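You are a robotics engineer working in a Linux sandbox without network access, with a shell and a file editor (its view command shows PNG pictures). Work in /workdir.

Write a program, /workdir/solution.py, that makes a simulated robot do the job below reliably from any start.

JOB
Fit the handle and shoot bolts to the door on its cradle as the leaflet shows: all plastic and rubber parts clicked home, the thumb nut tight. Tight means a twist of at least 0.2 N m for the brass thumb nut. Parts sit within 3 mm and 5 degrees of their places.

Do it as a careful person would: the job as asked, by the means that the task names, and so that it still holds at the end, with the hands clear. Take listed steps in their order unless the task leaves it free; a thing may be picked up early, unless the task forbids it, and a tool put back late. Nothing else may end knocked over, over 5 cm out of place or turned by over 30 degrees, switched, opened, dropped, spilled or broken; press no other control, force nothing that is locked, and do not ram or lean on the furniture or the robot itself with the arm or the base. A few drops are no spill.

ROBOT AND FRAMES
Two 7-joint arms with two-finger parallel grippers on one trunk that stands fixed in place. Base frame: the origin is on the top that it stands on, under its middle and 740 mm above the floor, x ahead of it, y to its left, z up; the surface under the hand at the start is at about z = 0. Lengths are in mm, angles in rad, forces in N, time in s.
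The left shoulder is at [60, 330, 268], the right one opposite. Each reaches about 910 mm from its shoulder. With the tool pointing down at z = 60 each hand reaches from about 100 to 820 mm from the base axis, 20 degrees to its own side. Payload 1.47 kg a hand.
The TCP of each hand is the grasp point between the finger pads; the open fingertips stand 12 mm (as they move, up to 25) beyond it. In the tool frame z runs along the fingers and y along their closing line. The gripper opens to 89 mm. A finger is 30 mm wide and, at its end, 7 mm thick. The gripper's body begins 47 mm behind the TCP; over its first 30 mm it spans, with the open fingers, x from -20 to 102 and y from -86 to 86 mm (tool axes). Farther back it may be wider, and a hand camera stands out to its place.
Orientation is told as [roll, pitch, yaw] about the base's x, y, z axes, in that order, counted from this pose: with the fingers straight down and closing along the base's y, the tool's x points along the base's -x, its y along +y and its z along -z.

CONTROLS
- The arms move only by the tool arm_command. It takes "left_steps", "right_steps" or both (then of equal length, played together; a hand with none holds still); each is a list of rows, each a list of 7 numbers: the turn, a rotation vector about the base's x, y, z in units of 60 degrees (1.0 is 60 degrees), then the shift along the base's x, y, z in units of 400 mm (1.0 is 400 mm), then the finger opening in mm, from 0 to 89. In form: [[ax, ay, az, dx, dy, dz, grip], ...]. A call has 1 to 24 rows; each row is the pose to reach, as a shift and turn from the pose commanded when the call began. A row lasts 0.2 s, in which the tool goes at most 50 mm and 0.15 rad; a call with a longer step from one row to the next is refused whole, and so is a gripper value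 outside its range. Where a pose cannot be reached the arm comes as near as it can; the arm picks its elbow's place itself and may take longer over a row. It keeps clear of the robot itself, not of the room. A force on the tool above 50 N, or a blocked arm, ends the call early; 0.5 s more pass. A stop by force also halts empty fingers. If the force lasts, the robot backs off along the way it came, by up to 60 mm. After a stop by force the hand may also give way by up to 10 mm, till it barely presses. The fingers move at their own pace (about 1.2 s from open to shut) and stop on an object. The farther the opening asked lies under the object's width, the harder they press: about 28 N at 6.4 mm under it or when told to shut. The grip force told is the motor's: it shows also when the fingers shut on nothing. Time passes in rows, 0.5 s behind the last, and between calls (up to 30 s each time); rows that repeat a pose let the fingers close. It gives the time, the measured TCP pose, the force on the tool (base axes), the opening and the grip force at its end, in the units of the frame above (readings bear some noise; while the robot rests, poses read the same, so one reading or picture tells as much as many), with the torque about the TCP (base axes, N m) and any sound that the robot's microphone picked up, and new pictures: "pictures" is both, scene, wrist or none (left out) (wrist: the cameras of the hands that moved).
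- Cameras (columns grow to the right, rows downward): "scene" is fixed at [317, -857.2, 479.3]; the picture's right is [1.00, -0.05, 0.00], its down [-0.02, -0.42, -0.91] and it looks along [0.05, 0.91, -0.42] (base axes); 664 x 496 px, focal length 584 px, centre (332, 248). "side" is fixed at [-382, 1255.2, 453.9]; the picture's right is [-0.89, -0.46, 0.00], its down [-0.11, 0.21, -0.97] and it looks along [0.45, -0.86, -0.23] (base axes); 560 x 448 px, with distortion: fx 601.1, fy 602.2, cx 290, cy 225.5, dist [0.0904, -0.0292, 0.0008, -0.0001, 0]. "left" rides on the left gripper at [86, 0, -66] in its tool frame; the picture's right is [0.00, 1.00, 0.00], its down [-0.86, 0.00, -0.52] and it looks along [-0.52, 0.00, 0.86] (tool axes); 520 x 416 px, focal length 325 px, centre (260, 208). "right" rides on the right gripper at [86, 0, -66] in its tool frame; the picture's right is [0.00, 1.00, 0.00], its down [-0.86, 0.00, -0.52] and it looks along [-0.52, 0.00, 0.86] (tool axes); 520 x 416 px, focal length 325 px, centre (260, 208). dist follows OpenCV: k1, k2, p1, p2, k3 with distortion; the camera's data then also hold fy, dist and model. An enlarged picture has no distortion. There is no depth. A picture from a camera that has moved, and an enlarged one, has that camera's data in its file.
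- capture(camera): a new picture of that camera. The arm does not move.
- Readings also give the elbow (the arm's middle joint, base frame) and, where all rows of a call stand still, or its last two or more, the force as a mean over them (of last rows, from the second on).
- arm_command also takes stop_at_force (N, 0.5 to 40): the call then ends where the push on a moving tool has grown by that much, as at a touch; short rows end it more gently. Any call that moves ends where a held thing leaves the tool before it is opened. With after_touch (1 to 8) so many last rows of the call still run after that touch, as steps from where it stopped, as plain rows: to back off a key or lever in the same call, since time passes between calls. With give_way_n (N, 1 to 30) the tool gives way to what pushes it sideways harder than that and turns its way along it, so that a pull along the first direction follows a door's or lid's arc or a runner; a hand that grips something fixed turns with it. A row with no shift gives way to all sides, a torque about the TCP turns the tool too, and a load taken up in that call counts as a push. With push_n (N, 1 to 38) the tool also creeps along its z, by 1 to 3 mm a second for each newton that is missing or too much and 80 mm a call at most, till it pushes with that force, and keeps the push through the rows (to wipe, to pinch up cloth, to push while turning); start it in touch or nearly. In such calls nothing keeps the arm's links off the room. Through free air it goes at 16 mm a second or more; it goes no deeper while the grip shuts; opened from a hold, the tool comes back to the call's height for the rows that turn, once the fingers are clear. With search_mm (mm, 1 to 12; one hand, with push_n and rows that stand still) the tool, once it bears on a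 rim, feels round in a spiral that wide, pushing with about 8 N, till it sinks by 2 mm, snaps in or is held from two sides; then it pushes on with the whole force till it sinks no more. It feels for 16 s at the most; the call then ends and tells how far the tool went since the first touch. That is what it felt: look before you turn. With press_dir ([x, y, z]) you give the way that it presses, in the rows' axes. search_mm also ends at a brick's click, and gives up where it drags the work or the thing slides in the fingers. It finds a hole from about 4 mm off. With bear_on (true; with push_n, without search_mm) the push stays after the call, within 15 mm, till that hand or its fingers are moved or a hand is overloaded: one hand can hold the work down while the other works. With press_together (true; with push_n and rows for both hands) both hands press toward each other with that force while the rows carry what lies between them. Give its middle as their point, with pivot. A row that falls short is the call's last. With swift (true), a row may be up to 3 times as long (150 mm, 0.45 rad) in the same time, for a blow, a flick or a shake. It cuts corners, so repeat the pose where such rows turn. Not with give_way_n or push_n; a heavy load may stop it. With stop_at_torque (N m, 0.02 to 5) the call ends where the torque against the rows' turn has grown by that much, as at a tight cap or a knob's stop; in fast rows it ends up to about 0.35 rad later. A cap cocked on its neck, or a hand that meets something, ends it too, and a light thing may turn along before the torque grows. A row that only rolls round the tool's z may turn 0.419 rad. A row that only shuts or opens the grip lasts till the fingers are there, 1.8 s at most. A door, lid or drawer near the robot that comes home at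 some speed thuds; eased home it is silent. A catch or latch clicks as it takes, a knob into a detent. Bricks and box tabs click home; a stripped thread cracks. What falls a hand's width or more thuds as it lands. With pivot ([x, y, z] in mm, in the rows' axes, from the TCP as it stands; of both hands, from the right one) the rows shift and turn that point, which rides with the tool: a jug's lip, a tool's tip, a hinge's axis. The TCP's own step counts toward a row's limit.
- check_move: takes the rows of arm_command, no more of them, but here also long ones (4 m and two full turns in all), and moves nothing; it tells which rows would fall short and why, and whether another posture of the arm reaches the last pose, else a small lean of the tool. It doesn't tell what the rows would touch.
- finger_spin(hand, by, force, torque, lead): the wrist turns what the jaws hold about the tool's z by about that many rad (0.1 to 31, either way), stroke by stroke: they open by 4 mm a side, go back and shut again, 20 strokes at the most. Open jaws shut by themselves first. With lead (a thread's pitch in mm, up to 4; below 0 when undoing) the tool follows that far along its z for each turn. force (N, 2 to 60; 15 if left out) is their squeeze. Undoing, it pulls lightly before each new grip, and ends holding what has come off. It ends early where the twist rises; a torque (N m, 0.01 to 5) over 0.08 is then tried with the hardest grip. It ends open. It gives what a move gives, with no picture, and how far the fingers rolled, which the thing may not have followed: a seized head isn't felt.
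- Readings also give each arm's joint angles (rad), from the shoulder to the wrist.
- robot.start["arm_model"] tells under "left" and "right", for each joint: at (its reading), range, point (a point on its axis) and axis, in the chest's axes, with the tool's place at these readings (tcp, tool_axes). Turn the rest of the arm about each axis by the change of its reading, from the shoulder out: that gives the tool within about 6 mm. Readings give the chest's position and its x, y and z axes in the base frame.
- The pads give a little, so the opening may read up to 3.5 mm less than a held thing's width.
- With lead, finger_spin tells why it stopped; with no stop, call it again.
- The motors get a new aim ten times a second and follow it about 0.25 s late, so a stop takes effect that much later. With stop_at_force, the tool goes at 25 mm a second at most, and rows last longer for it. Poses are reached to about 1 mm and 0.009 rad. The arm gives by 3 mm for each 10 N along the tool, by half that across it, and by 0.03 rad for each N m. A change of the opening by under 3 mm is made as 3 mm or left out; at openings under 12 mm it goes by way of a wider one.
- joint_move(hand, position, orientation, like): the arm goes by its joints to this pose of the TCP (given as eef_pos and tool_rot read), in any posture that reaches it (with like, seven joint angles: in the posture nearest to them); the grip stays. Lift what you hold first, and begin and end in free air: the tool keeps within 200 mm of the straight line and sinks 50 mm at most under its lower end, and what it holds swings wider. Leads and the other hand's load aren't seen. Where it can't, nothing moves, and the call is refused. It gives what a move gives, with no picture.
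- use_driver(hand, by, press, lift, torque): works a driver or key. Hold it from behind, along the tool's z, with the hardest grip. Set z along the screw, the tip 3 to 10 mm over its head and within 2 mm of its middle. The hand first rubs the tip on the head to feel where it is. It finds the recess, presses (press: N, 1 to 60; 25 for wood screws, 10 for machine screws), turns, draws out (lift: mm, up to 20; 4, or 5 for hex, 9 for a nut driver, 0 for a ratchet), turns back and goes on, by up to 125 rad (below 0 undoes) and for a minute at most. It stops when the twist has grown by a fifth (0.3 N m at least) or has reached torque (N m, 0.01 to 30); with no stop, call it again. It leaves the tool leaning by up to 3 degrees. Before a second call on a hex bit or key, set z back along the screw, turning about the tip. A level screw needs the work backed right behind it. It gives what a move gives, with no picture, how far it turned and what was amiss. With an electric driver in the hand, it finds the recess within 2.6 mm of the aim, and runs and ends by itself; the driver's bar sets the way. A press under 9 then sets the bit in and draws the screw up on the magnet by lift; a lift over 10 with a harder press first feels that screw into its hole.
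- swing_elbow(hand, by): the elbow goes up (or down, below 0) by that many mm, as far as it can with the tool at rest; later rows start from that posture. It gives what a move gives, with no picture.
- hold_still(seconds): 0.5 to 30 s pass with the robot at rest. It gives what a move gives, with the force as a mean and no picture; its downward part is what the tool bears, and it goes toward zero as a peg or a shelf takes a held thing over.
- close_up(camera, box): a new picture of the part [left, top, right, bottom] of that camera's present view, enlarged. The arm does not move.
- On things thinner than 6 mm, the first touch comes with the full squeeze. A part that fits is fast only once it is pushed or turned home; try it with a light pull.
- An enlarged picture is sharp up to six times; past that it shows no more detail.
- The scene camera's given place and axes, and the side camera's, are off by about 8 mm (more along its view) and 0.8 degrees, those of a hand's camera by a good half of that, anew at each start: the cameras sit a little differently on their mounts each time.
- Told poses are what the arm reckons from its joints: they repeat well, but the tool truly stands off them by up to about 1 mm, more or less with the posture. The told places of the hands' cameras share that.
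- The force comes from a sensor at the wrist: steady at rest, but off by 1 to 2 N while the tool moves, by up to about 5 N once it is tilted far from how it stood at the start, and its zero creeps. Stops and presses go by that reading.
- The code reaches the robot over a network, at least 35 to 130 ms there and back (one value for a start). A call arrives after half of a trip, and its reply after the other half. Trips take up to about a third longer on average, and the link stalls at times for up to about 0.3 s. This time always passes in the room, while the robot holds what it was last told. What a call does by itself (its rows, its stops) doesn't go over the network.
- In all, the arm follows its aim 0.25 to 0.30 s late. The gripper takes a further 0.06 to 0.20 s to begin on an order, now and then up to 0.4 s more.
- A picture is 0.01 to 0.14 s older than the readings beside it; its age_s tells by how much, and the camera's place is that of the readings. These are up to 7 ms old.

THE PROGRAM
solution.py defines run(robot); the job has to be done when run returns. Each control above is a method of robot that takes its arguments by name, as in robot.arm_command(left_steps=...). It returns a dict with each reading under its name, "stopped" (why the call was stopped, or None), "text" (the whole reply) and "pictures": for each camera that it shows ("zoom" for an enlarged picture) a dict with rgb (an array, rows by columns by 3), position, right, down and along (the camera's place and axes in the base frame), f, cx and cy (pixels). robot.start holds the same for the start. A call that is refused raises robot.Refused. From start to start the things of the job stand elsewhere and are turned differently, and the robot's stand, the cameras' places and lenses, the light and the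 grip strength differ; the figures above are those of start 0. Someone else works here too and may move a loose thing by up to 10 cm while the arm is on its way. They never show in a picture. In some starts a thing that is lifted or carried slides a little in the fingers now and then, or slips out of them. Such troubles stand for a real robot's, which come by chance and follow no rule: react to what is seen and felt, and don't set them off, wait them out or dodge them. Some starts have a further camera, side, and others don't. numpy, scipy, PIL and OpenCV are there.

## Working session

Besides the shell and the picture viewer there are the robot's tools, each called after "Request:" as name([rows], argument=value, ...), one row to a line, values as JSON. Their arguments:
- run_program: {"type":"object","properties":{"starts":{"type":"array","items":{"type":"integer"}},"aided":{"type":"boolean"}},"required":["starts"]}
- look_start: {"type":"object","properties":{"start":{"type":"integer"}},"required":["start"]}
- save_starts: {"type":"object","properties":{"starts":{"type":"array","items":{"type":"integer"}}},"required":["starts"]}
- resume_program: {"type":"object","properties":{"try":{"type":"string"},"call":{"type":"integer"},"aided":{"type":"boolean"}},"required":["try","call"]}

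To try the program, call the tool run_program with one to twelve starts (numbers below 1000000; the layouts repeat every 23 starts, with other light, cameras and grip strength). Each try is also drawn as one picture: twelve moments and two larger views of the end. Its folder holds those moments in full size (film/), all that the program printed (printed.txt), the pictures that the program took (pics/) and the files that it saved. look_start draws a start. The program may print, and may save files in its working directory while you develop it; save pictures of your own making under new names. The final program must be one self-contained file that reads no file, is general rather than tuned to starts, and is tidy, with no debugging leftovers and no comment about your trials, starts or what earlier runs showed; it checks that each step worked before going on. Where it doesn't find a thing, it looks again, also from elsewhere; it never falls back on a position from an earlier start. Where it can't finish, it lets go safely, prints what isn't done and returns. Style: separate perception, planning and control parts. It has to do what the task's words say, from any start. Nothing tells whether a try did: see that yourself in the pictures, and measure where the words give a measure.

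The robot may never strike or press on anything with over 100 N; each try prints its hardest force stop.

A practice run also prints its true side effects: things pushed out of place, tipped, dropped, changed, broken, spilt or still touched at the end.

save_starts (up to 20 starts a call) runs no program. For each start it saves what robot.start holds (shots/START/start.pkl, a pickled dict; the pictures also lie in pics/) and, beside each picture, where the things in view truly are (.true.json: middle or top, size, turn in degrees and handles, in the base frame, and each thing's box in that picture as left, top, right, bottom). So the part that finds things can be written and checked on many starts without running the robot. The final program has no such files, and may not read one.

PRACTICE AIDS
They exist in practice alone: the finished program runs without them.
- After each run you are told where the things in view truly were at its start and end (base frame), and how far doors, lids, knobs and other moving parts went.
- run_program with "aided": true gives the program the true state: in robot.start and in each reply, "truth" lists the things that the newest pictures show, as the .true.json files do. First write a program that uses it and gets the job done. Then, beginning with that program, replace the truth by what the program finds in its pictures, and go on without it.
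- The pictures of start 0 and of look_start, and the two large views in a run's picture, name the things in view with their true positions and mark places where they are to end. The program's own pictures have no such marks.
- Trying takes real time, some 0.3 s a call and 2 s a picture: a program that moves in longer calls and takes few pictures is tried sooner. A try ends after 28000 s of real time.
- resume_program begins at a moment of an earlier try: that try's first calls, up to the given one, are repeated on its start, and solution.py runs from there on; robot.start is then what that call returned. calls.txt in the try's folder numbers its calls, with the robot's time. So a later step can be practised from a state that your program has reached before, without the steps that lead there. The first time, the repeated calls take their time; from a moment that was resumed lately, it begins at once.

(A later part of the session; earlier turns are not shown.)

```bash
cd /workdir && python dev/v.py 33 24 975 1075 1 | sed "s/{'head pan, tilt': \[[-0-9., ]*\]}//" | cut -c1-300; echo ......; python dev/v.py 33 27 760 800 1 | sed "s/{'head pan, tilt': \[[-0-9., ]*\]}//" | cut -c1-300; grep -h "scan" runs/033_start24/out.txt | head -1 | tr ';' '\n' | grep washer;  grep -h "scan" runs/033_start27/out.txt | head -1 | tr ';' '\n' | grep washer; cat dev/show.py
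```

```text
  > pose_in_hand Fit([279.2 -312.6 105.2 y0.1 t0.2] s0.82 n200) f199 share (1.00) misfit 1.2
  > fit Fit([275.6 -175.4 52.1 y0.1 t0.0] s0.70 n160) f200
  seat shift [ 1.   -2.54  0.  ]
#644 t982.7 arm_c {saf: 3} r 281.1,-297.2,97.1 0.0,-0.44,-1.571 F-1.7,-0.7,0.1 g38.0/27 STOP 4 (right hand): F
#645 t984.1 arm_c {'push_n': 6, 'give_way_n': 1.5} r 281.1,-296.9,92.6 0.0,-0.445,-1.574 F-4.9,-2.9,9.8 g38.0/28
  > fit Fit([281.5 -315.6 72.0 y-0.1 t0.1] s0.64 n190) f201 share (1.00) misfit 0.8
  > fit Fit([275.9 -175.9 52.1 y0.1 t0.0] s0.79 n110) f202
  seat shift [ 1.31 -3.08  0.  ]
988 == press guide@[281.5 -315.6 72.0 y-0.1 t0.1] B[281.2 -315.9 70.2 y0.1 t0.0]
988   < touch (right [281.2 -315.9 108.0 y75.0 t180.0]) 0.1s
#653 t995.8 arm_c {'push_n': 13, 'give_way_n': 2} r 282.0,-316.4,108.8 0.0,0.003,-1.838 F-1.5,0.6,11.6 g0.0/23
#654 t997.6 arm_c {'push_n': 25, 'give_way_n': 2} r 281.6,-316.0,107.7 0.005,0.004,-1.839 F-3.9,-1.4,24.1 g0.0/22  {'heard': 'snap'}
1000 done: click the guides home
1000 == fit_parts washer (B[261.3 -175.4 82.0 y0.1 t0.0])
  < journey (inf None None) 1.1s
1000 == make_room washer@[520.7 -604.1 -0.3 y-120.0 t0.3] (B[261.3 -175.4 82.0 y0.1 t0.0])
1000 == shove washer@[520.7 -604.1 -0.3 y-120.0 t0.3]
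1000   < shove (right [499.7 -604.1 26.9 y90.0 t180.0] [20.0, 0.0, 0.0]) 17.2s
#659 t1025.2 arm_c {saf: 6} r 522.0,-603.7,27.5 0.0,0.001,-1.564 F-1.5,-0.9,0.6 g0.0/22 STOP 5 (right hand): F
1027 == inspect washer@[543.0 -603.7 -0.3 y-120.0 t0.3]
  > pose_from_one Fit([527.0 -605.4 -0.3 y-0.0 t0.2] s0.78 n171) f203 share (1.00) misfit 16.0
  > pose_from_two Fit([527.3 -604.9 1.1 y-166.5 t1.8] s0.80 n341) f204 f205 share (1.00 0.88) misfit 1.8
  < journey (3.69 Grip(r [530.9 -599.1 28.2 y58.5 t168.2] w22/38 room0.4 hold[0.0, -12.2, 1.4]) Grip(r [254.7 -171.5 111.9 y150.1 t170.0] w22/31 room1.6 hold[-0.0, -12.2, 1.4] -> [261.3 -175.4 88.0 y60.1 t180.0])) 0.7s
  > fit Fit([527.4 -605.2 4.1 y-31.9 t178.2] s0.89 n172) f206 share (1.00) misfit 0.3
#669 t1040.8 arm_c {saf: 5} r 530.3,-598.7,26.9 0.002,0.204,-2.122 F-1.0,-0.9,0.6 g38.0/0 STOP 12 (right hand): F
  > pose_in_hand Fit([262.4 -174.9 124.9 y60.4 t179.7] s0.68 n138) f207 share (0.88) misfit 1.2
  > fit Fit([261.4 -174.7 66.1 y0.4 t0.3] s0.73 n248) f208 share (0.79) misfit 0.1
  seat shift [0.07 0.67 0.  ]
#678 t1052.5 arm_c {saf: 3} r 255.1,-172.2,126.1 -0.005,0.182,-0.522 F-1.7,-0.9,0.8 g21.2/28 STOP 3 (right hand): F
#679 t1053.9 arm_c {'push_n': 6, 'give_way_n': 1.5} r 255.6,-171.7,126.1 -0.002,0.18,-0.522 F-2.2,-0.8,4.4 g21.2/28
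#681 t1055.8 arm_c {saf: 3} r 255.9,-171.5,126.2 -0.005,0.182,-0.521 F-1.3,-0.7,0.0 g21.2/28 STOP 2 (right hand): F
#682 t1057.2 arm_c {'push_n': 6, 'give_way_n': 1.5} r 256.0,-171.1,126.1 -0.003,0.178,-0.522 F-1.9,-2.8,6.6 g21.2/28
#684 t1059.1 arm_c {saf: 3} r 256.4,-171.0,125.9 -0.005,0.182,-0.522 F-1.4,-0.7,0.0 g21.2/28 STOP 2 (right hand): F
#685 t1060.6 arm_c {'push_n': 6, 'give_way_n': 1.5} r 256.9,-170.4,125.8 0.0,0.174,-0.523 F-1.6,-0.5,6.0 g21.2/28
#687 t1062.4 arm_c {saf: 3} r 256.6,-170.8,125.8 -0.003,0.176,-0.523 F-1.3,-0.7,0.5 g21.2/28 STOP 2 (right hand): F
1062   < lower False 0.0s
  > pose_in_hand Fit([261.7 -174.0 124.9 y60.2 t179.9] s0.63 n135) f209 share (0.94) misfit 0.5
  > fit Fit([261.4 -174.5 66.0 y0.0 t0.3] s0.72 n241) f210 share (0.79) misfit 0.3
  seat shift [0.01 0.84 0.  ]
#693 t1068.7 arm_c {saf: 3} r 255.5,-172.3,125.7 -0.003,0.176,-0.523 F-1.3,-0.4,0.6 g21.2/28 STOP 3 (right hand): F
#694 t1070.1 arm_c {'push_n': 6, 'give_way_n': 1.5} r 256.1,-172.0,125.6 -0.005,0.167,-0.524 F-2.1,-0.2,4.4 g21.2/28
#696 t1072.0 arm_c {saf: 3} r 256.6,-171.8,125.6 -0.007,0.169,-0.524 F-1.5,-0.7,0.3 g21.2/28 STOP 2 (right hand): F
#697 t1073.4 arm_c {'push_n': 6, 'give_way_n': 1.5} r 256.8,-171.4,125.7 -0.005,0.168,-0.523 F-2.7,-1.3,6.7 g21.2/28
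......
#507 t763.0 arm_c {'push_n': 13, 'give_way_n': 2} r 280.7,-513.0,108.7 -0.003,-0.004,1.573 F-1.1,-0.3,11.3 g0.0/22
#508 t764.8 arm_c {'push_n': 25, 'give_way_n': 2} r 280.8,-512.9,108.4 -0.004,0.003,1.572 F-1.7,1.3,25.4 g0.0/22
#509 t766.6 arm_c {'push_n': 37, 'give_way_n': 2} r 280.2,-512.5,107.7 -0.012,0.009,1.574 F-0.1,2.8,35.4 g0.0/22  {'heard': 'snap'}
769 done: click the guides home
769 == fit_parts washer (B[260.2 -373.9 82.0 y-0.1 t0.0])
769 == inspect washer@[553.6 -382.4 1.1 y0.0 t0.0]
  > pose_from_one Fit([555.9 -390.5 -0.3 y-0.0 t0.0] s0.66 n16) f181 share (1.00) misfit 8.5
  < journey (inf None None) 1.0s
772 == make_room washer@[555.9 -390.5 -0.3 y-0.0 t0.0] (B[260.2 -373.9 82.0 y-0.1 t0.0])
772 == inspect washer@[555.9 -390.5 -0.3 y-0.0 t0.0]
  > pose_from_one Fit([555.3 -389.9 0.7 y-0.0 t0.0] s0.46 n29) f182 share (0.72) misfit 1.3
  > pose_from_two Fit([550.0 -381.2 -2.9 y-94.2 t38.9] s0.34 n102) f183 f184 share (0.96 0.65) misfit 15.9
  scan 0.2s: thumb nut 1.00 [219,-856,6] t0; ?bush 0.29 [395,-539,13] t53; ?bush 0.43 [501,-537,13] t53; ?bush 0.22 [334,-387,25] t90; ?bush 0.22 [334,-365,25] t90; ?bush 0.21 [743,-790,11] t53; ?bush 0.20 [347,-196,72] t90; ?bush 0.21 [378,-182,39] t90; washer 0.23 [462,-127,1] t0; buffer 0.71 [100
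778   < inspect False 0.9s
  scan 0.4s: thumb nut 1.00 [219,-856,6] t0; ?bush 0.29 [395,-539,13] t53; ?bush 0.43 [501,-537,13] t53; ?bush 0.22 [334,-387,25] t90; ?bush 0.22 [334,-365,25] t90; ?bush 0.21 [743,-790,11] t53; ?bush 0.20 [347,-196,72] t90; ?bush 0.21 [378,-182,39] t90; ?washer 0.23 [462,-127,1] t0; buffer 0.71 [10
781 == inspect washer@[411.0 -638.8 13.9 y-0.0 t0.1]
  > pose_from_one Fit([410.0 -634.6 20.7 y0.0 t0.1] s0.67 n166) f185 share (1.00) misfit 8.2
  < journey (1.94 Grip(r [407.9 -642.2 46.6 y-105.0 t170.1] w22/38 room5.0 hold[-0.0, -12.3, 2.4]) Grip(r [252.6 -375.9 110.9 y-165.1 t170.0] w22/31 room2.3 hold[-0.0, -12.3, 2.4] -> [260.2 -373.9 88.0 y104.9 t180.0])) 0.8s
  > fit Fit([410.4 -634.2 23.7 y165.1 t179.9] s0.74 n160) f186 share (0.99) misfit 0.6
  > pose_in_hand Fit([259.9 -373.4 124.2 y104.8 t179.7] s0.80 n126) f187 share (0.70) misfit 0.5
  > fit Fit([261.6 -373.5 66.0 y-0.2 t0.3] s0.73 n244) f188 share (0.95) misfit 0.1
  seat shift [1.39 0.38 0.  ]
 ?washer 0.19 [220, -359, 62] t0
 ?washer 0.18 [331, -359, 62] t0
 ?washer 0.19 [517, -330, 3] t0
 washer 0.81 [410, -432, 15] t0
 ?washer 0.19 [336, -2, 60] t0
 ?washer 0.17 [495, 8, 3] t0
 ?washer 0.23 [462, -127, 1] t0
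 washer 0.29 [554, -382, 3] t0
"""show.py RUN START n n n ...: sheet of overlay frames -> /tmp/a.png"""
from PIL import Image
import glob,sys
run,start=int(sys.argv[1]),sys.argv[2]
ims=[Image.open(glob.glob('/workdir/runs/%03d_start%s/f%03d_*'%(run,start,int(k)))[0]).resize((416,333)) for k in sys.argv[3:]]
c=min(len(ims),3 if len(ims)!=4 else 2); r=-(-len(ims)//c)
s=Image.new('RGB',(416*c,333*r))
for k,i in enumerate(ims): s.paste(i,((k%c)*416,(k//c)*333))
s.save('/tmp/a.png')
```

```bash
cd /workdir && python dev/v.py 33 25 972 1000 2 | sed "s/{'head pan, tilt': \[[-0-9., ]*\]}//" | grep -v "  scan" | cut -c1-200;  python dev/v.py 33 25 1052 1076 2 | sed "s/{'head pan, tilt': \[[-0-9., ]*\]}//" | grep -v "  scan" | cut -c1-200; python dev/show.py 33 25 198 200 204 207 208 209
```

```text
#675 t973.2 joint  l 259.5,-39.1,159.6 -0.003,-0.049,1.833 F-0.5,0.0,1.4 g21.1/0
  > pose_from_two Fit([254.1 -16.1 55.0 y0.0 t1.8] s0.77 n316) f205 f206 share (0.63 0.95) misfit 2.1
  < journey (inf None None) 1.1s
973 == make_room washer@[254.1 -16.1 55.0 y0.0 t1.8] (B[259.2 25.3 82.0 y0.1 t0.0])
973 == shove washer@[254.1 -16.1 55.0 y0.0 t1.8]
973   < shove (left [255.8 -5.1 84.9 y60.0 t159.9] [-10.0, -17.3, 0.0]) 3.1s
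#677 t980.6 joint  l 255.5,-4.7,139.4 -0.002,-0.347,-2.094 F-0.3,0.4,1.2 g21.1/0
#678 t982.0 arm_c  l 255.6,-4.7,139.4 -0.002,-0.347,-2.093 F-0.1,0.5,1.7 g0.0/21
#679 t984.8 arm_c {saf: 5} l 255.9,-5.4,84.8 0.003,-0.354,-2.096 F-0.5,0.5,1.5 g0.0/21
#680 t986.4 arm_c {saf: 6} l 243.8,-25.5,85.2 -0.004,-0.347,-2.095 F-0.5,1.0,1.4 g0.0/21
#681 t987.2 arm_c  l 245.3,-22.4,85.2 -0.004,-0.347,-2.095 F-0.8,0.4,1.5 g0.0/21
#682 t988.2 arm_c  l 245.4,-22.3,140.9 -0.002,-0.347,-2.095 F-0.7,0.7,1.6 g0.0/21
988 == inspect washer@[242.1 -36.5 55.0 y0.0 t1.8]
#683 t989.9 joint  l 238.5,-44.1,163.6 0.002,0.249,-2.094 F-0.2,0.4,1.1 g0.0/21
  > pose_from_one Fit([249.6 -24.6 53.7 y0.0 t0.0] s0.12 n162) f207 share (0.19) misfit 14.2
#685 t993.6 joint  l 253.9,-56.4,161.7 0.0,-0.051,2.098 F-0.5,0.2,1.1 g0.0/20
  > pose_from_two Fit([249.7 -24.6 54.2 y-0.0 t2.3] s0.12 n275) f208 f209 share (0.20 0.06) misfit 14.2
994   < inspect False 1.2s
#691 t996.9 joint  l 308.0,65.4,418.1 -0.002,0.548,3.14 F-0.6,0.4,0.9 g0.0/21
997 == inspect washer@[339.5 206.6 58.9 y0.0 t0.0]
#696 t999.2 joint  l 333.6,200.6,167.0 0.002,0.246,-2.354 F-0.4,-0.1,1.4 g0.0/21
  > pose_from_one Fit([325.8 194.1 53.7 y-0.0 t0.0] s0.29 n51) f210 share (0.61) misfit 19.3
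#750 t1053.0 joint  l 229.4,-18.9,162.4 0.003,-0.049,-0.003 F-0.2,0.0,1.3 g0.0/21
  > pose_from_two Fit([253.6 -17.2 54.7 y-106.4 t3.2] s0.73 n342) f223 f224 share (0.93 0.85) misfit 1.7
  < journey (inf None None) 1.2s
1053 == make_room washer@[253.6 -17.2 54.7 y-106.4 t3.2] (B[259.2 25.3 82.0 y0.1 t0.0])
1053 == shove washer@[253.6 -17.2 54.7 y-106.4 t3.2]
1053   < shove (left [258.3 -4.3 85.2 y64.6 t156.5] [-20.0, -34.6, 0.0]) 1.9s
#752 t1061.8 joint  l 258.5,-4.8,140.1 -0.236,-0.341,-2.012 F-0.4,0.7,1.1 g0.0/21
#753 t1064.6 arm_c {saf: 5} l 258.1,-4.2,84.6 -0.234,-0.34,-2.016 F-0.5,0.2,1.6 g0.0/21
#754 t1067.8 arm_c {saf: 6} l 237.3,-40.3,86.0 -0.232,-0.34,-2.016 F-0.2,0.3,1.1 g0.0/21
#755 t1068.6 arm_c  l 238.0,-37.8,86.2 -0.232,-0.34,-2.016 F-0.2,0.0,1.4 g0.0/21
#756 t1069.6 arm_c  l 238.5,-37.8,140.3 -0.232,-0.34,-2.014 F-0.2,0.1,1.1 g0.0/21
1070 == inspect washer@[232.6 -53.2 54.7 y-106.4 t3.2]
#757 t1071.3 joint  l 228.6,-60.8,163.1 -0.001,0.246,-2.096 F-0.5,0.0,0.9 g0.0/21
  > pose_from_one Fit([223.8 -63.2 53.7 y0.0 t0.0] s0.08 n161) f225 share (0.09) misfit 13.7
#759 t1074.4 joint  l 253.4,-64.7,160.9 -0.002,-0.054,2.62 F-0.3,0.1,1.0 g0.0/21
  > pose_from_two Fit([223.1 -60.7 52.1 y-106.6 t13.5] s0.13 n174) f226 f227 share (0.35 0.07) misfit 13.3
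1074   < inspect False 1.4s
```

View /tmp/a.png

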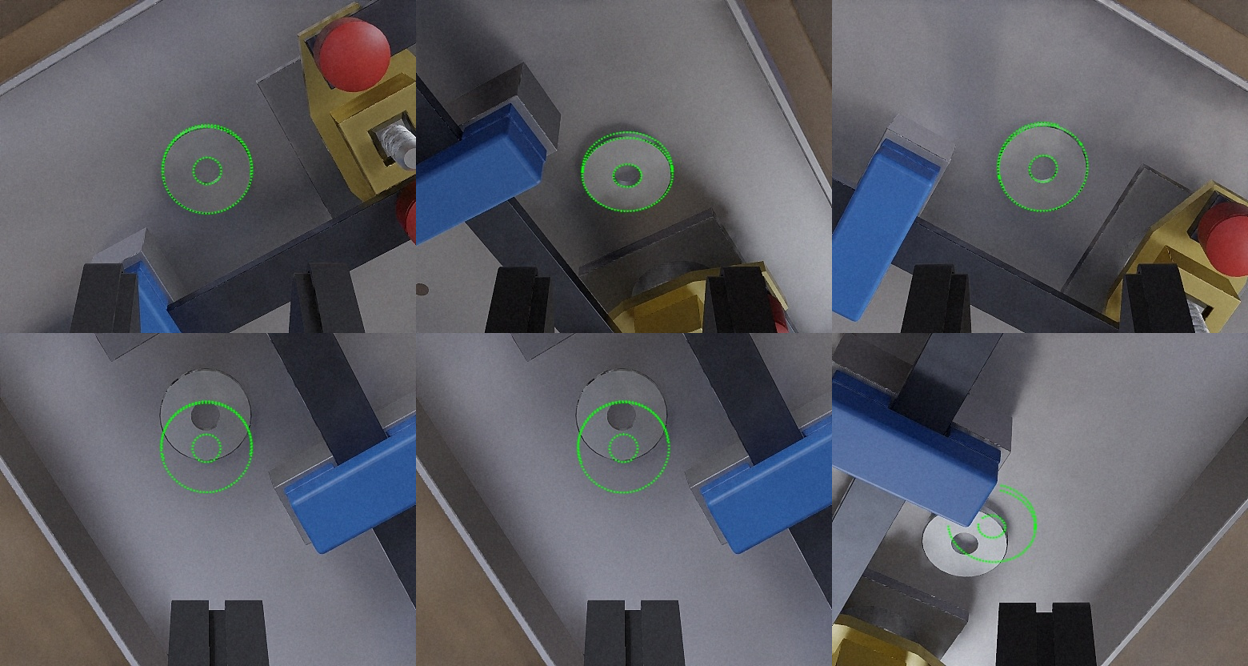

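```bash
cd /workdir && python dev/v.py 33 25 1240 1260 2 | sed "s/{'head pan, tilt': \[[-0-9., ]*\]}//" | grep -v "  scan" | cut -c1-260;  python dev/v.py 33 25 1968 1988 2 | sed "s/{'head pan, tilt': \[[-0-9., ]*\]}//" | grep -v "  scan" | cut -c1-260; python dev/v.py 33 25 2030 2043 2 | sed "s/{'head pan, tilt': \[[-0-9., ]*\]}//" | grep -v "  scan" | cut -c1-260; sed -n 1,250p src/20_shapes.py
```

```text
#909 t1241.5 joint  l 259.4,-23.2,162.2 0.002,0.249,-0.522 F-0.4,0.3,1.2 g0.0/21
  > pose_from_one Fit([252.9 -21.2 53.6 y-0.1 t0.1] s0.69 n161) f258 share (0.43) misfit 1.1
#911 t1245.3 joint  l 240.9,-40.6,160.1 0.002,-0.051,1.046 F-1.0,0.4,1.0 g0.0/21
  > pose_from_two Fit([252.5 -20.9 55.9 y44.4 t3.2] s0.64 n334) f259 f260 share (0.48 0.93) misfit 3.0
  < journey (10.06 Grip(l [248.8 -18.3 84.5 y163.4 t162.6] w22/29 room1.0 hold[0.0, -11.7, -1.3]) Grip(l [255.6 26.3 113.7 y165.1 t162.0] w22/31 room5.3 hold[0.0, -11.7, -1.3] -> [259.2 25.3 88.0 y75.1 t180.0])) 0.9s
#913 t1249.7 joint  l 248.9,-18.5,139.3 -0.054,0.298,-0.288 F-0.7,0.4,1.3 g0.0/21
#914 t1250.8 arm_c  l 248.9,-18.6,139.3 -0.054,0.298,-0.288 F-0.8,0.3,1.2 g28.8/0
  > fit Fit([252.2 -20.5 58.9 y73.6 t176.9] s0.65 n172) f261 share (0.69) misfit 0.4
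#916 t1254.0 arm_c {saf: 5} l 248.3,-18.1,83.1 -0.054,0.298,-0.305 F-0.7,0.7,2.4 g28.8/0
#917 t1255.8 arm_c  l 249.0,-18.1,84.8 -0.054,0.298,-0.305 F-0.6,0.7,2.3 g0.0/22 STOP 1 (left hand): the held thing left the tool
#918 t1257.2 arm_c  l 248.9,-18.1,84.7 -0.054,0.298,-0.305 F-0.8,0.5,1.5 g28.8/0
1257 == recover left
#919 t1258.0 arm_c  l 249.1,-18.5,114.4 -0.056,0.297,-0.306 F-1.0,-0.2,1.2 g28.8/0
1258 the fingers did not shut on the washer as they should
1258 == inspect washer@[252.5 -20.9 55.9 y44.4 t3.2]
#920 t1258.9 arm_c  l 249.4,-18.1,144.5 -0.054,0.297,-0.305 F-0.5,0.6,1.5 g28.8/0
#921 t1259.8 joint  l 261.1,-22.4,164.9 0.0,0.251,-0.262 F-0.7,0.4,1.4 g28.8/0
  > pose_from_one Fit([251.6 -32.5 53.7 y0.0 t0.0] s0.11 n156) f262 share (0.12) misfit 12.1
#1676 t1969.4 joint  r 254.6,-42.3,161.8 0.002,0.251,-0.525 F0.7,0.6,0.5 g0.0/23
  > pose_from_one Fit([247.0 -38.0 53.7 y-0.0 t0.1] s0.57 n171) f329 share (0.24) misfit 0.4
#1678 t1972.6 joint  r 259.0,-18.1,160.2 0.002,-0.049,-2.096 F0.7,0.3,1.0 g0.0/22
  > pose_from_two Fit([246.7 -38.5 54.9 y-0.0 t1.7] s0.57 n342) f330 f331 share (0.09 0.55) misfit 1.6
  < journey (7.22 Grip(r [242.7 -38.3 83.5 y165.5 t162.2] w22/38 room0.5 hold[-0.0, -11.7, -1.3]) Grip(r [256.0 27.2 113.7 y150.1 t162.0] w22/31 room3.2 hold[0.0, -11.7, -1.3] -> [259.2 25.3 88.0 y60.1 t180.0])) 1.1s
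#1680 t1977.8 joint  r 243.0,-38.2,138.2 0.033,0.311,-0.255 F1.3,1.2,0.9 g0.0/22
#1681 t1979.2 arm_c  r 243.0,-38.2,138.2 0.033,0.311,-0.255 F1.0,0.9,0.6 g38.1/0
  > fit Fit([246.6 -37.9 57.9 y75.8 t178.2] s0.52 n172) f332 share (0.48) misfit 0.7
#1683 t1982.3 arm_c {saf: 5} r 243.0,-37.7,82.8 0.032,0.311,-0.237 F1.1,0.8,0.8 g38.1/0
#1684 t1983.7 arm_c  r 243.8,-37.3,84.3 0.033,0.309,-0.237 F1.3,-0.1,5.2 g0.0/22
#1685 t1985.5 arm_c  r 243.5,-37.6,84.4 0.03,0.313,-0.237 F1.0,0.7,1.0 g38.1/0
1986 == recover right
#1686 t1987.1 arm_c  r 242.8,-37.2,112.7 0.032,0.311,-0.237 F0.9,0.6,0.3 g38.1/0
1987 the fingers did not shut on the washer as they should
1987 == inspect washer@[246.7 -38.5 54.9 y-0.0 t1.7]
#1687 t1988.0 arm_c  r 242.2,-37.7,142.6 0.033,0.311,-0.237 F0.8,1.0,1.1 g38.1/0
#1742 t2033.6 joint  l 245.1,-45.2,160.8 -0.003,-0.049,1.308 F-0.5,-0.1,1.8 g28.8/0
  > pose_from_two Fit([250.9 -22.1 55.3 y-0.0 t2.6] s0.73 n338) f340 f341 share (0.68 0.88) misfit 2.2
  < journey (10.72 Grip(l [247.9 -18.9 83.9 y-30.8 t162.5] w22/29 room0.6 hold[0.0, 11.7, -1.3]) Grip(l [256.0 27.2 113.7 y-29.9 t162.0] w22/31 room3.2 hold[-0.0, 11.7, -1.3] -> [259.2 25.3 88.0 y-119.9 t180.0])) 1.1s
#1744 t2037.4 joint  l 247.8,-19.5,139.1 0.043,-0.305,2.607 F-0.1,-0.2,2.0 g28.8/0
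  > fit Fit([250.8 -21.4 58.3 y-120.5 t177.5] s0.71 n121) f342 share (0.85) misfit 0.6
#1746 t2040.5 arm_c {saf: 5} l 248.3,-18.2,83.2 0.044,-0.297,2.595 F0.0,-0.8,2.7 g28.8/0
#1747 t2041.9 arm_c  l 248.5,-18.1,83.5 0.044,-0.297,2.595 F0.2,-0.4,3.0 g20.8/28
# ======================================================================================
# Shapes of the things
# ======================================================================================
# The cradle, the door and the kit board have x across the bench and z = 0 at their feet.
# A part has z = 0 at the face on which it is seated, with z up as it is fitted.

SPINDLE_X = -15.0
CRADLE_FLOOR, CRADLE_TOP, BOARD_TOP = 12.0, 52.0, 14.0
BOSS_TOP = 18.2
GUIDE_BOSSES = [(SPINDLE_X - 20 * side, side * y) for side in (1, -1) for y in (70, 140)]
BUFFER_BOSSES = [(46, -150), (46, 150)]
GUIDE_STANDS = [(-30, 54), (-90, 54), (-90, 0), (-90, -54)]
BUFFER_STANDS = [(-30, 0), (-30, -54)]
WASHER_PEG = (90, 54)


def cradle_shape():
    def tab(thickness, low, high):
        wedge = Shape(3.0).prism([(0, 0), (thickness, 0), (thickness, high), (0, low)], -9, 9)
        return Shape().join(wedge, pose(np.c_[X, Z, -Y]))

    corner, nest = tab(6.7, 5, 10), tab(5.7, 5.7, 10)
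    s = Shape(5.0).box(-74.8, 74.8, -199.7, 199.7, 0, CRADLE_FLOOR, "top")
    for k in (-1, 1):
        s.box(-74.8, 74.8, 160 * k, 194.8 * k, CRADLE_FLOOR, CRADLE_TOP)
        for j in (-1, 1):
            s.cylinder(6.6, CRADLE_FLOOR, 13.2, 57 * j, 75 * k, "top", 8)
            s.cylinder(5.5, 13.2, 17.5, 57 * j, 75 * k, "", 6)
            s.join(corner, at(65.6 * j, 169.7 * k, CRADLE_TOP, (j - 1) * PI / 2))
            s.join(corner, at(56 * j, 180.6 * k, CRADLE_TOP, k * PI / 2))
        for y in (0, -62):
            s.join(nest, at(SPINDLE_X + 9.4 * k, y, CRADLE_FLOOR, (k - 1) * PI / 2))
    s.join(nest, at(SPINDLE_X, 12.3, CRADLE_FLOOR, PI / 2))
    s.join(nest, at(SPINDLE_X, -80.3, CRADLE_FLOOR, -PI / 2))
    s.spacing = 2.0
    return s.outline(rectangle(52.6, 65.8, -28, 28), CRADLE_FLOOR + 0.1)


def door_shape():
    s = Shape(6.0).box(-65, 65, -180, 180, 0, 2, "foot")
    for k in (-1, 1):
        notch = SPINDLE_X - 20 * k
        s.box(65 * k, 63.3 * k, -180, 180, 0, 26, "").line((65 * k, -180, 26), (65 * k, 180, 26))
        for x0, x1, top in ((-65, notch - 7, 26), (notch - 7, notch + 7, BOSS_TOP), (notch + 7, 65, 26)):
            s.box(x0, x1, 180 * k, 178.3 * k, 0, top, "").line((x0, 180 * k, top), (x1, 180 * k, top))
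        for j in (-1, 1):
            s.line((notch + 7 * j, 179.3 * k, BOSS_TOP), (notch + 7 * j, 179.3 * k, 26))
            s.line((65 * j, 180 * k, 0), (65 * j, 180 * k, 26))
        s.box(65, 73, 78 * k, 122 * k, 0, 10, "")
    s.spacing = 3.0
    for x, y in GUIDE_BOSSES:
        s.box(x - 21, x + 21, y - 8, y + 8, 2, BOSS_TOP, "top sides")
        s.circle(2.55, BOSS_TOP, x - 13, y).circle(2.55, BOSS_TOP, x + 13, y)
    for x, y in BUFFER_BOSSES:
        s.box(x - 9, x + 9, y - 9, y + 9, 2, 12, "top sides").circle(3.5, 12, x, y)
    for y in (-100, -35, 35, 100):
        s.circle(2, 2.2, 47, y)
    s.box(SPINDLE_X - 20, SPINDLE_X + 20, -20, 20, 2, 6, "top")
    s.spacing = 1.5
    return s.circle(9, 6, SPINDLE_X, 0)


def board_shape():
    s = Shape(6.0).box(-120, 120, -80, 80, 0, BOARD_TOP, "top")
    s.spacing = 1.2
    for x, y in GUIDE_STANDS:
        s.circle(2.8, BOARD_TOP, x - 13, y).circle(2.8, BOARD_TOP, x + 13, y)
    for x, y in BUFFER_STANDS:
        s.circle(3.7, BOARD_TOP, x, y)
    s.circle(9.2, BOARD_TOP, 30, 54)
    return s.cylinder(6, BOARD_TOP, 21, *WASHER_PEG, "", 8).cylinder(2.6, 21, 31, *WASHER_PEG, "", 8)


def rack_shape():
    s = Shape(4.0).box(-105, 105, -44.2, 44.2, 0, 7, "top")
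    for x in (-60, 60):
        s.box(x - 4, x + 4, -42.3, 42.3, 7, 17, "top")
    return s


def leaflet_shape():
    face = Shape(6.0).outline(rectangle(0, 297, -210, 210), 0)
    stand = Shape().prism([(0, 0), (200, 0), (148.5, 257.2)], -210, 210, "")
    return Shape().join(face, pose(turn(-PI / 3 * Y))).join(stand, pose(np.c_[X, Z, -Y]))


def other_kit_shape():
    """The kit board of the next work place."""
    return Shape(4.0).box(-108, 108, -116, 116, 0, 30, "top")


def other_kit_room():
    """That board, with the room that the things on and behind it take."""
    s = other_kit_shape().box(-95, 95, -100, 0, 0, 64).box(-100, 100, 0, 116, 0, 108)
    return s.box(-115, 125, 116, 700, 0, 80).solids


def next_bench_room():
    """The room that the things on the bench to the right take, with y counted from the cradle."""
    return Shape().box(140, 760, -1500, -610, 0, 85).box(280, 760, -1500, -710, 0, 165).solids


def unexplored_room():
    """The room that things may take on a bench not yet seen."""
    return Shape().box(-150, 900, -1250, 1250, 0, 165).box(520, 900, -1250, 1250, 0, 265).solids


def robot_room():
    """The arms' columns, the trunk and the wall behind the bench."""
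    s = Shape().cylinder(48, 0, 110).box(-120, 0, -28, 28, 0, 120).box(752, 940, -1250, 1250, 0, 900)
    s.box(-150, 14, -22, 22, 0, 250).box(-200, -22, -22, 22, 0, 620)
    for y in (-330, 330):
        s.cylinder(66, 0, 16, 60, y).cylinder(50, 16, 300, 60, y).box(-60, 60, y - 30, y + 30, 0, 70)
    return s.solids


def handle_shape():
    s = Shape(2.0).box(-11.9, 79.8, -8.9, 8.9, 0, 9.5).cylinder(8, 9.5, 37, edges="sides")
    s.spacing = 1.3
    s.cylinder(17.1, 37, 39.7, edges="top").cylinder(6, 39.7, 52, edges="foot sides")
    s.box(-4, 4, -4, 4, 52, 68, "top sides").cylinder(3, 68, 85, edges="sides")
    return s.cone(3, 85, 2, 86, edges="top")


def bush_shape():
    s = Shape(1.0).cylinder(13, 0.3, 7.7).circle(6.25, 7.7)
    return s.cylinder(9, -5, 0.3, edges="foot sides").circle(6.25, -5)


def crank_shape():
    plate = [(-27, -7), (-10, -13), (10, -13), (27, -7), (27, 7), (10, 13), (-10, 13), (-27, 7)]
    s = Shape(1.2).prism(plate, 0, 4).box(-9, 9, -9, 9, 4, 16)
    s.outline(rectangle(-4.25, 4.25, -4.25, 4.25), 16).outline(rectangle(-4.25, 4.25, -4.25, 4.25), 0)
    for x in (-20, 20):
        s.cylinder(3, 4, 15.5, x, 0, "sides", 12).cone(3, 15.5, 2, 16.5, x, 0, "top sides", 12)
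    return s


def bolt_shape():
    s = Shape(3.0).prism([(-7, -6), (188, -6), (196, -3), (196, 3), (188, 6), (-7, 6)], 0, 3.8)
    s.spacing = 0.6
    return s.circle(3.35, 3.8).circle(3.35, 0)


def clip_shape():
    return Shape(0.7).cylinder(7, 0, 9.8).cone(7, 9.8, 4.5, 11.6, edges="").circle(3, 0)


def guide_shape():
    s = Shape(1.0).box(-18.8, 18.8, -6.8, 6.8, 4.5, 12.8, "top sides")
    s.line((-7, -6.8, 4.5), (7, -6.8, 4.5)).line((-7, 6.8, 4.5), (7, 6.8, 4.5))
    for k in (-1, 1):
        s.box(6.9 * k, 19 * k, -7, 7, 0, 4.5, "foot sides")
        s.cylinder(2.5, -6, 0, 13 * k, 0, "sides", 12).cone(1.5, -7, 2.5, -6, 13 * k, 0, "foot sides", 12)
    return s


def washer_shape():
    return Shape(0.8).cylinder(11, 0.3, 2.7).circle(3.4, 2.7).circle(3.4, 0.3)


def nut_shape():
    return Shape(1.0).cylinder(12.4, 3.3, 12.6).circle(3.25, 12.6).cylinder(7, 0, 3.3, edges="foot").circle(3.25, 0)


def buffer_shape():
    s = Shape(0.8).cylinder(7.95, 0, 15).cone(7.95, 15, 5.95, 17, edges="top sides")
    return s.cylinder(3.5, -5.7, 0, edges="sides").cone(2.55, -7, 3.5, -5.7, edges="foot sides")


Pinch = namedtuple("Pinch", "middle axis width half_length half_height up cost", defaults=[Z, 0.0])
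Pinch.__doc__ = "Two opposite faces that the fingers can close on."
Colour = namedtuple("Colour", "contrast low high")
Colour.__doc__ = "How a part stands out from its ground, and its range, in redness, yellowness and lightness."

RED = Colour((1.3, 0, 0), (0.42, -0.3, -2), (2, 0.7, 2))
BLUE = Colour((-1, -1, 0), (-2, -2, -2), (-0.08, -0.22, 2))
BRASS = Colour((-1.8, 1.8, 0), (-0.15, 0.36, -2), (0.42, 2, 2))
BLACK = Colour((-0.5, -0.5, -1), (-0.2, -0.25, -3), (0.22, 0.22, -0.1))
PALE = Colour((-1.3, -1.3, 0.9), (-0.15, -0.2, -0.45), (0.17, 0.2, 3))
DARK = Colour((0, 0, 0), (-0.3, -0.35, -3), (0.1, 0.1, 1))


class Kind:
    """A sort of part. folds tells how often it repeats about its z (0 if it is round).

    rests lists how it can lie, the usual way first: the direction that then points down,
    in degrees from its -z and round its z.
    """

    def __init__(self, name, count, shape, colour, folds, rests, pinches, reversible=False):
        self.name, self.count, self.shape, self.colour = name, count, shape, colour
        self.folds, self.pinches = folds, pinches
        corners = shape.solids.corners
        self.middle = (corners.min(axis=0) + corners.max(axis=0)) / 2
        self.radius = float(np.linalg.norm(corners - self.middle, axis=1).max())
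        self.tolerance = 2.3 + 0.02 * self.radius  # how well the pictures tell the place of its far ends
        self.rests = [self.lying(*np.radians(rest)) for rest in rests]
        self.twins = [at(yaw=2 * PI * k / (folds or 24)) for k in range(folds or 24)]
        self.faces = [np.eye(4)] + reversible * [pose(turn(PI * X), 2 * self.middle[2] * Z)]

    def lying(self, tilt, azimuth):
        """The pose of the part on a level ground, with its middle over the origin."""
        down = (np.sin(tilt) * np.cos(azimuth), np.sin(tilt) * np.sin(azimuth), -np.cos(tilt))
        return self.grounded(align(down, -Z))

    def grounded(self, R):
        """The same for a part that is turned by R."""
        return pose(R, -np.r_[(R @ self.middle)[:2], (self.shape.solids.corners @ R[2]).min()])

    def spun(self, T, step):
        """A pose, turned about the vertical through the origin in every way that looks different."""
        folds = self.folds if abs(T[2, 2]) > 0.999 else 1
        return [at(yaw=a) @ T for a in np.arange(0, 2 * PI / folds - 1e-6, step)] if folds else [T]

    def twin(self, T, like):
        """Of the poses that come to the same as T, the one turned most like another."""
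        twins = [T @ face @ twin for face in self.faces for twin in self.twins]
        T = max(twins, key=lambda twin: (twin[:3, :3] * like[:3, :3]).sum())
        return T if self.folds else pose(align(like[:3, 2], T[:3, 2]) @ like[:3, :3], T[:3, 3])

    def misfit(self, T, seat):
        """How far any point of the part is from its place."""
        corners = self.shape.solids.corners
        return float(np.linalg.norm(apply(self.twin(T, seat), corners) - apply(seat, corners), axis=1).max())


HANDLE = Kind("handle", 1, handle_shape(), PALE, 1, [(0, 0), (78, 90), (78, -90), (82, 180), (135, 0)],
              [Pinch((0, 0, 60), X, 8, 4, 8), Pinch((0, 0, 60), Y, 8, 4, 8, cost=1.5)])
BUSH = Kind("bush", 1, bush_shape(), PALE, 0, [(0, 0), (90, 90), (53, 90), (180, 90)],
            [Pinch((0, 0, 4), X, 26, 0, 3.7), Pinch((0, 0, 1.35), Z, 12.7, 6, 6, X)])
CRANK = Kind("crank", 1, crank_shape(), BRASS, 2, [(0, 0), (108, 90), (110, 0), (180, 0)],
             [Pinch((0, 0, 10), Y, 18, 9, 6), Pinch((0, 0, 2), Y, 26, 10, 2), Pinch((0, 0, 2), X, 54, 7, 2),
              Pinch((0, 0, 9.7), X, 46, 0, 5.7)])
BOLT = Kind("shoot bolt", 2, bolt_shape(), DARK, 1, [(0, 0)],
            [Pinch((62, 0, 1.9), turn(a * X) @ Y, 12, 5, 1.9, turn(a * X) @ Z) for a in (0, 0.14, -0.14)], True)
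CLIP = Kind("clip", 2, clip_shape(), RED, 0, [(0, 0), (90, 90), (180, 90)],
            [Pinch((0, 0, 5), X, 14, 0, 4.8), Pinch((0, 0, 5.8), Z, 11.6, 4, 4, X)])
GUIDE = Kind("bolt guide", 4, guide_shape(), BLUE, 2, [(90, 90), (180, 0), (0, 0), (90, 0), (50, 90)],
             [Pinch((0, 0, 8.6), Y, 13.8, 12, 4.2), Pinch((0, 0, 6.4), X, 38, 6.8, 6.4),
              Pinch((13, 0, 2.9), Z, 19.8, 3, 2, Y)])
WASHER = Kind("washer", 1, washer_shape(), PALE, 0, [(0, 0)], [Pinch((0, 0, 1.5), X, 22, 2.5, 1.2)], True)
NUT = Kind("thumb nut", 1, nut_shape(), BRASS, 0, [(0, 0), (90, 90), (180, 90)],
           [Pinch((0, 0, 8), X, 24.8, 0, 4.6), Pinch((0, 0, 6.3), Z, 12.6, 5, 5, X)])
BUFFER = Kind("buffer", 2, buffer_shape(), BLACK, 0, [(90, 90), (180, 90), (0, 0), (50, 90), (135, 90)],
              [Pinch((0, 0, 7.5), X, 16, 0, 7.5), Pinch((0, 0, -3), X, 7, 0, 2.8), Pinch((0, 0, 5), Z, 24, 3, 3, X)])
SMALL_KINDS = [CRANK, GUIDE, CLIP, NUT, BUSH, WASHER, BUFFER]
LONG_KINDS = [HANDLE, BOLT]
KINDS = SMALL_KINDS + LONG_KINDS
DOOR, CRADLE, BOARD = door_shape(), cradle_shape(), board_shape()
```

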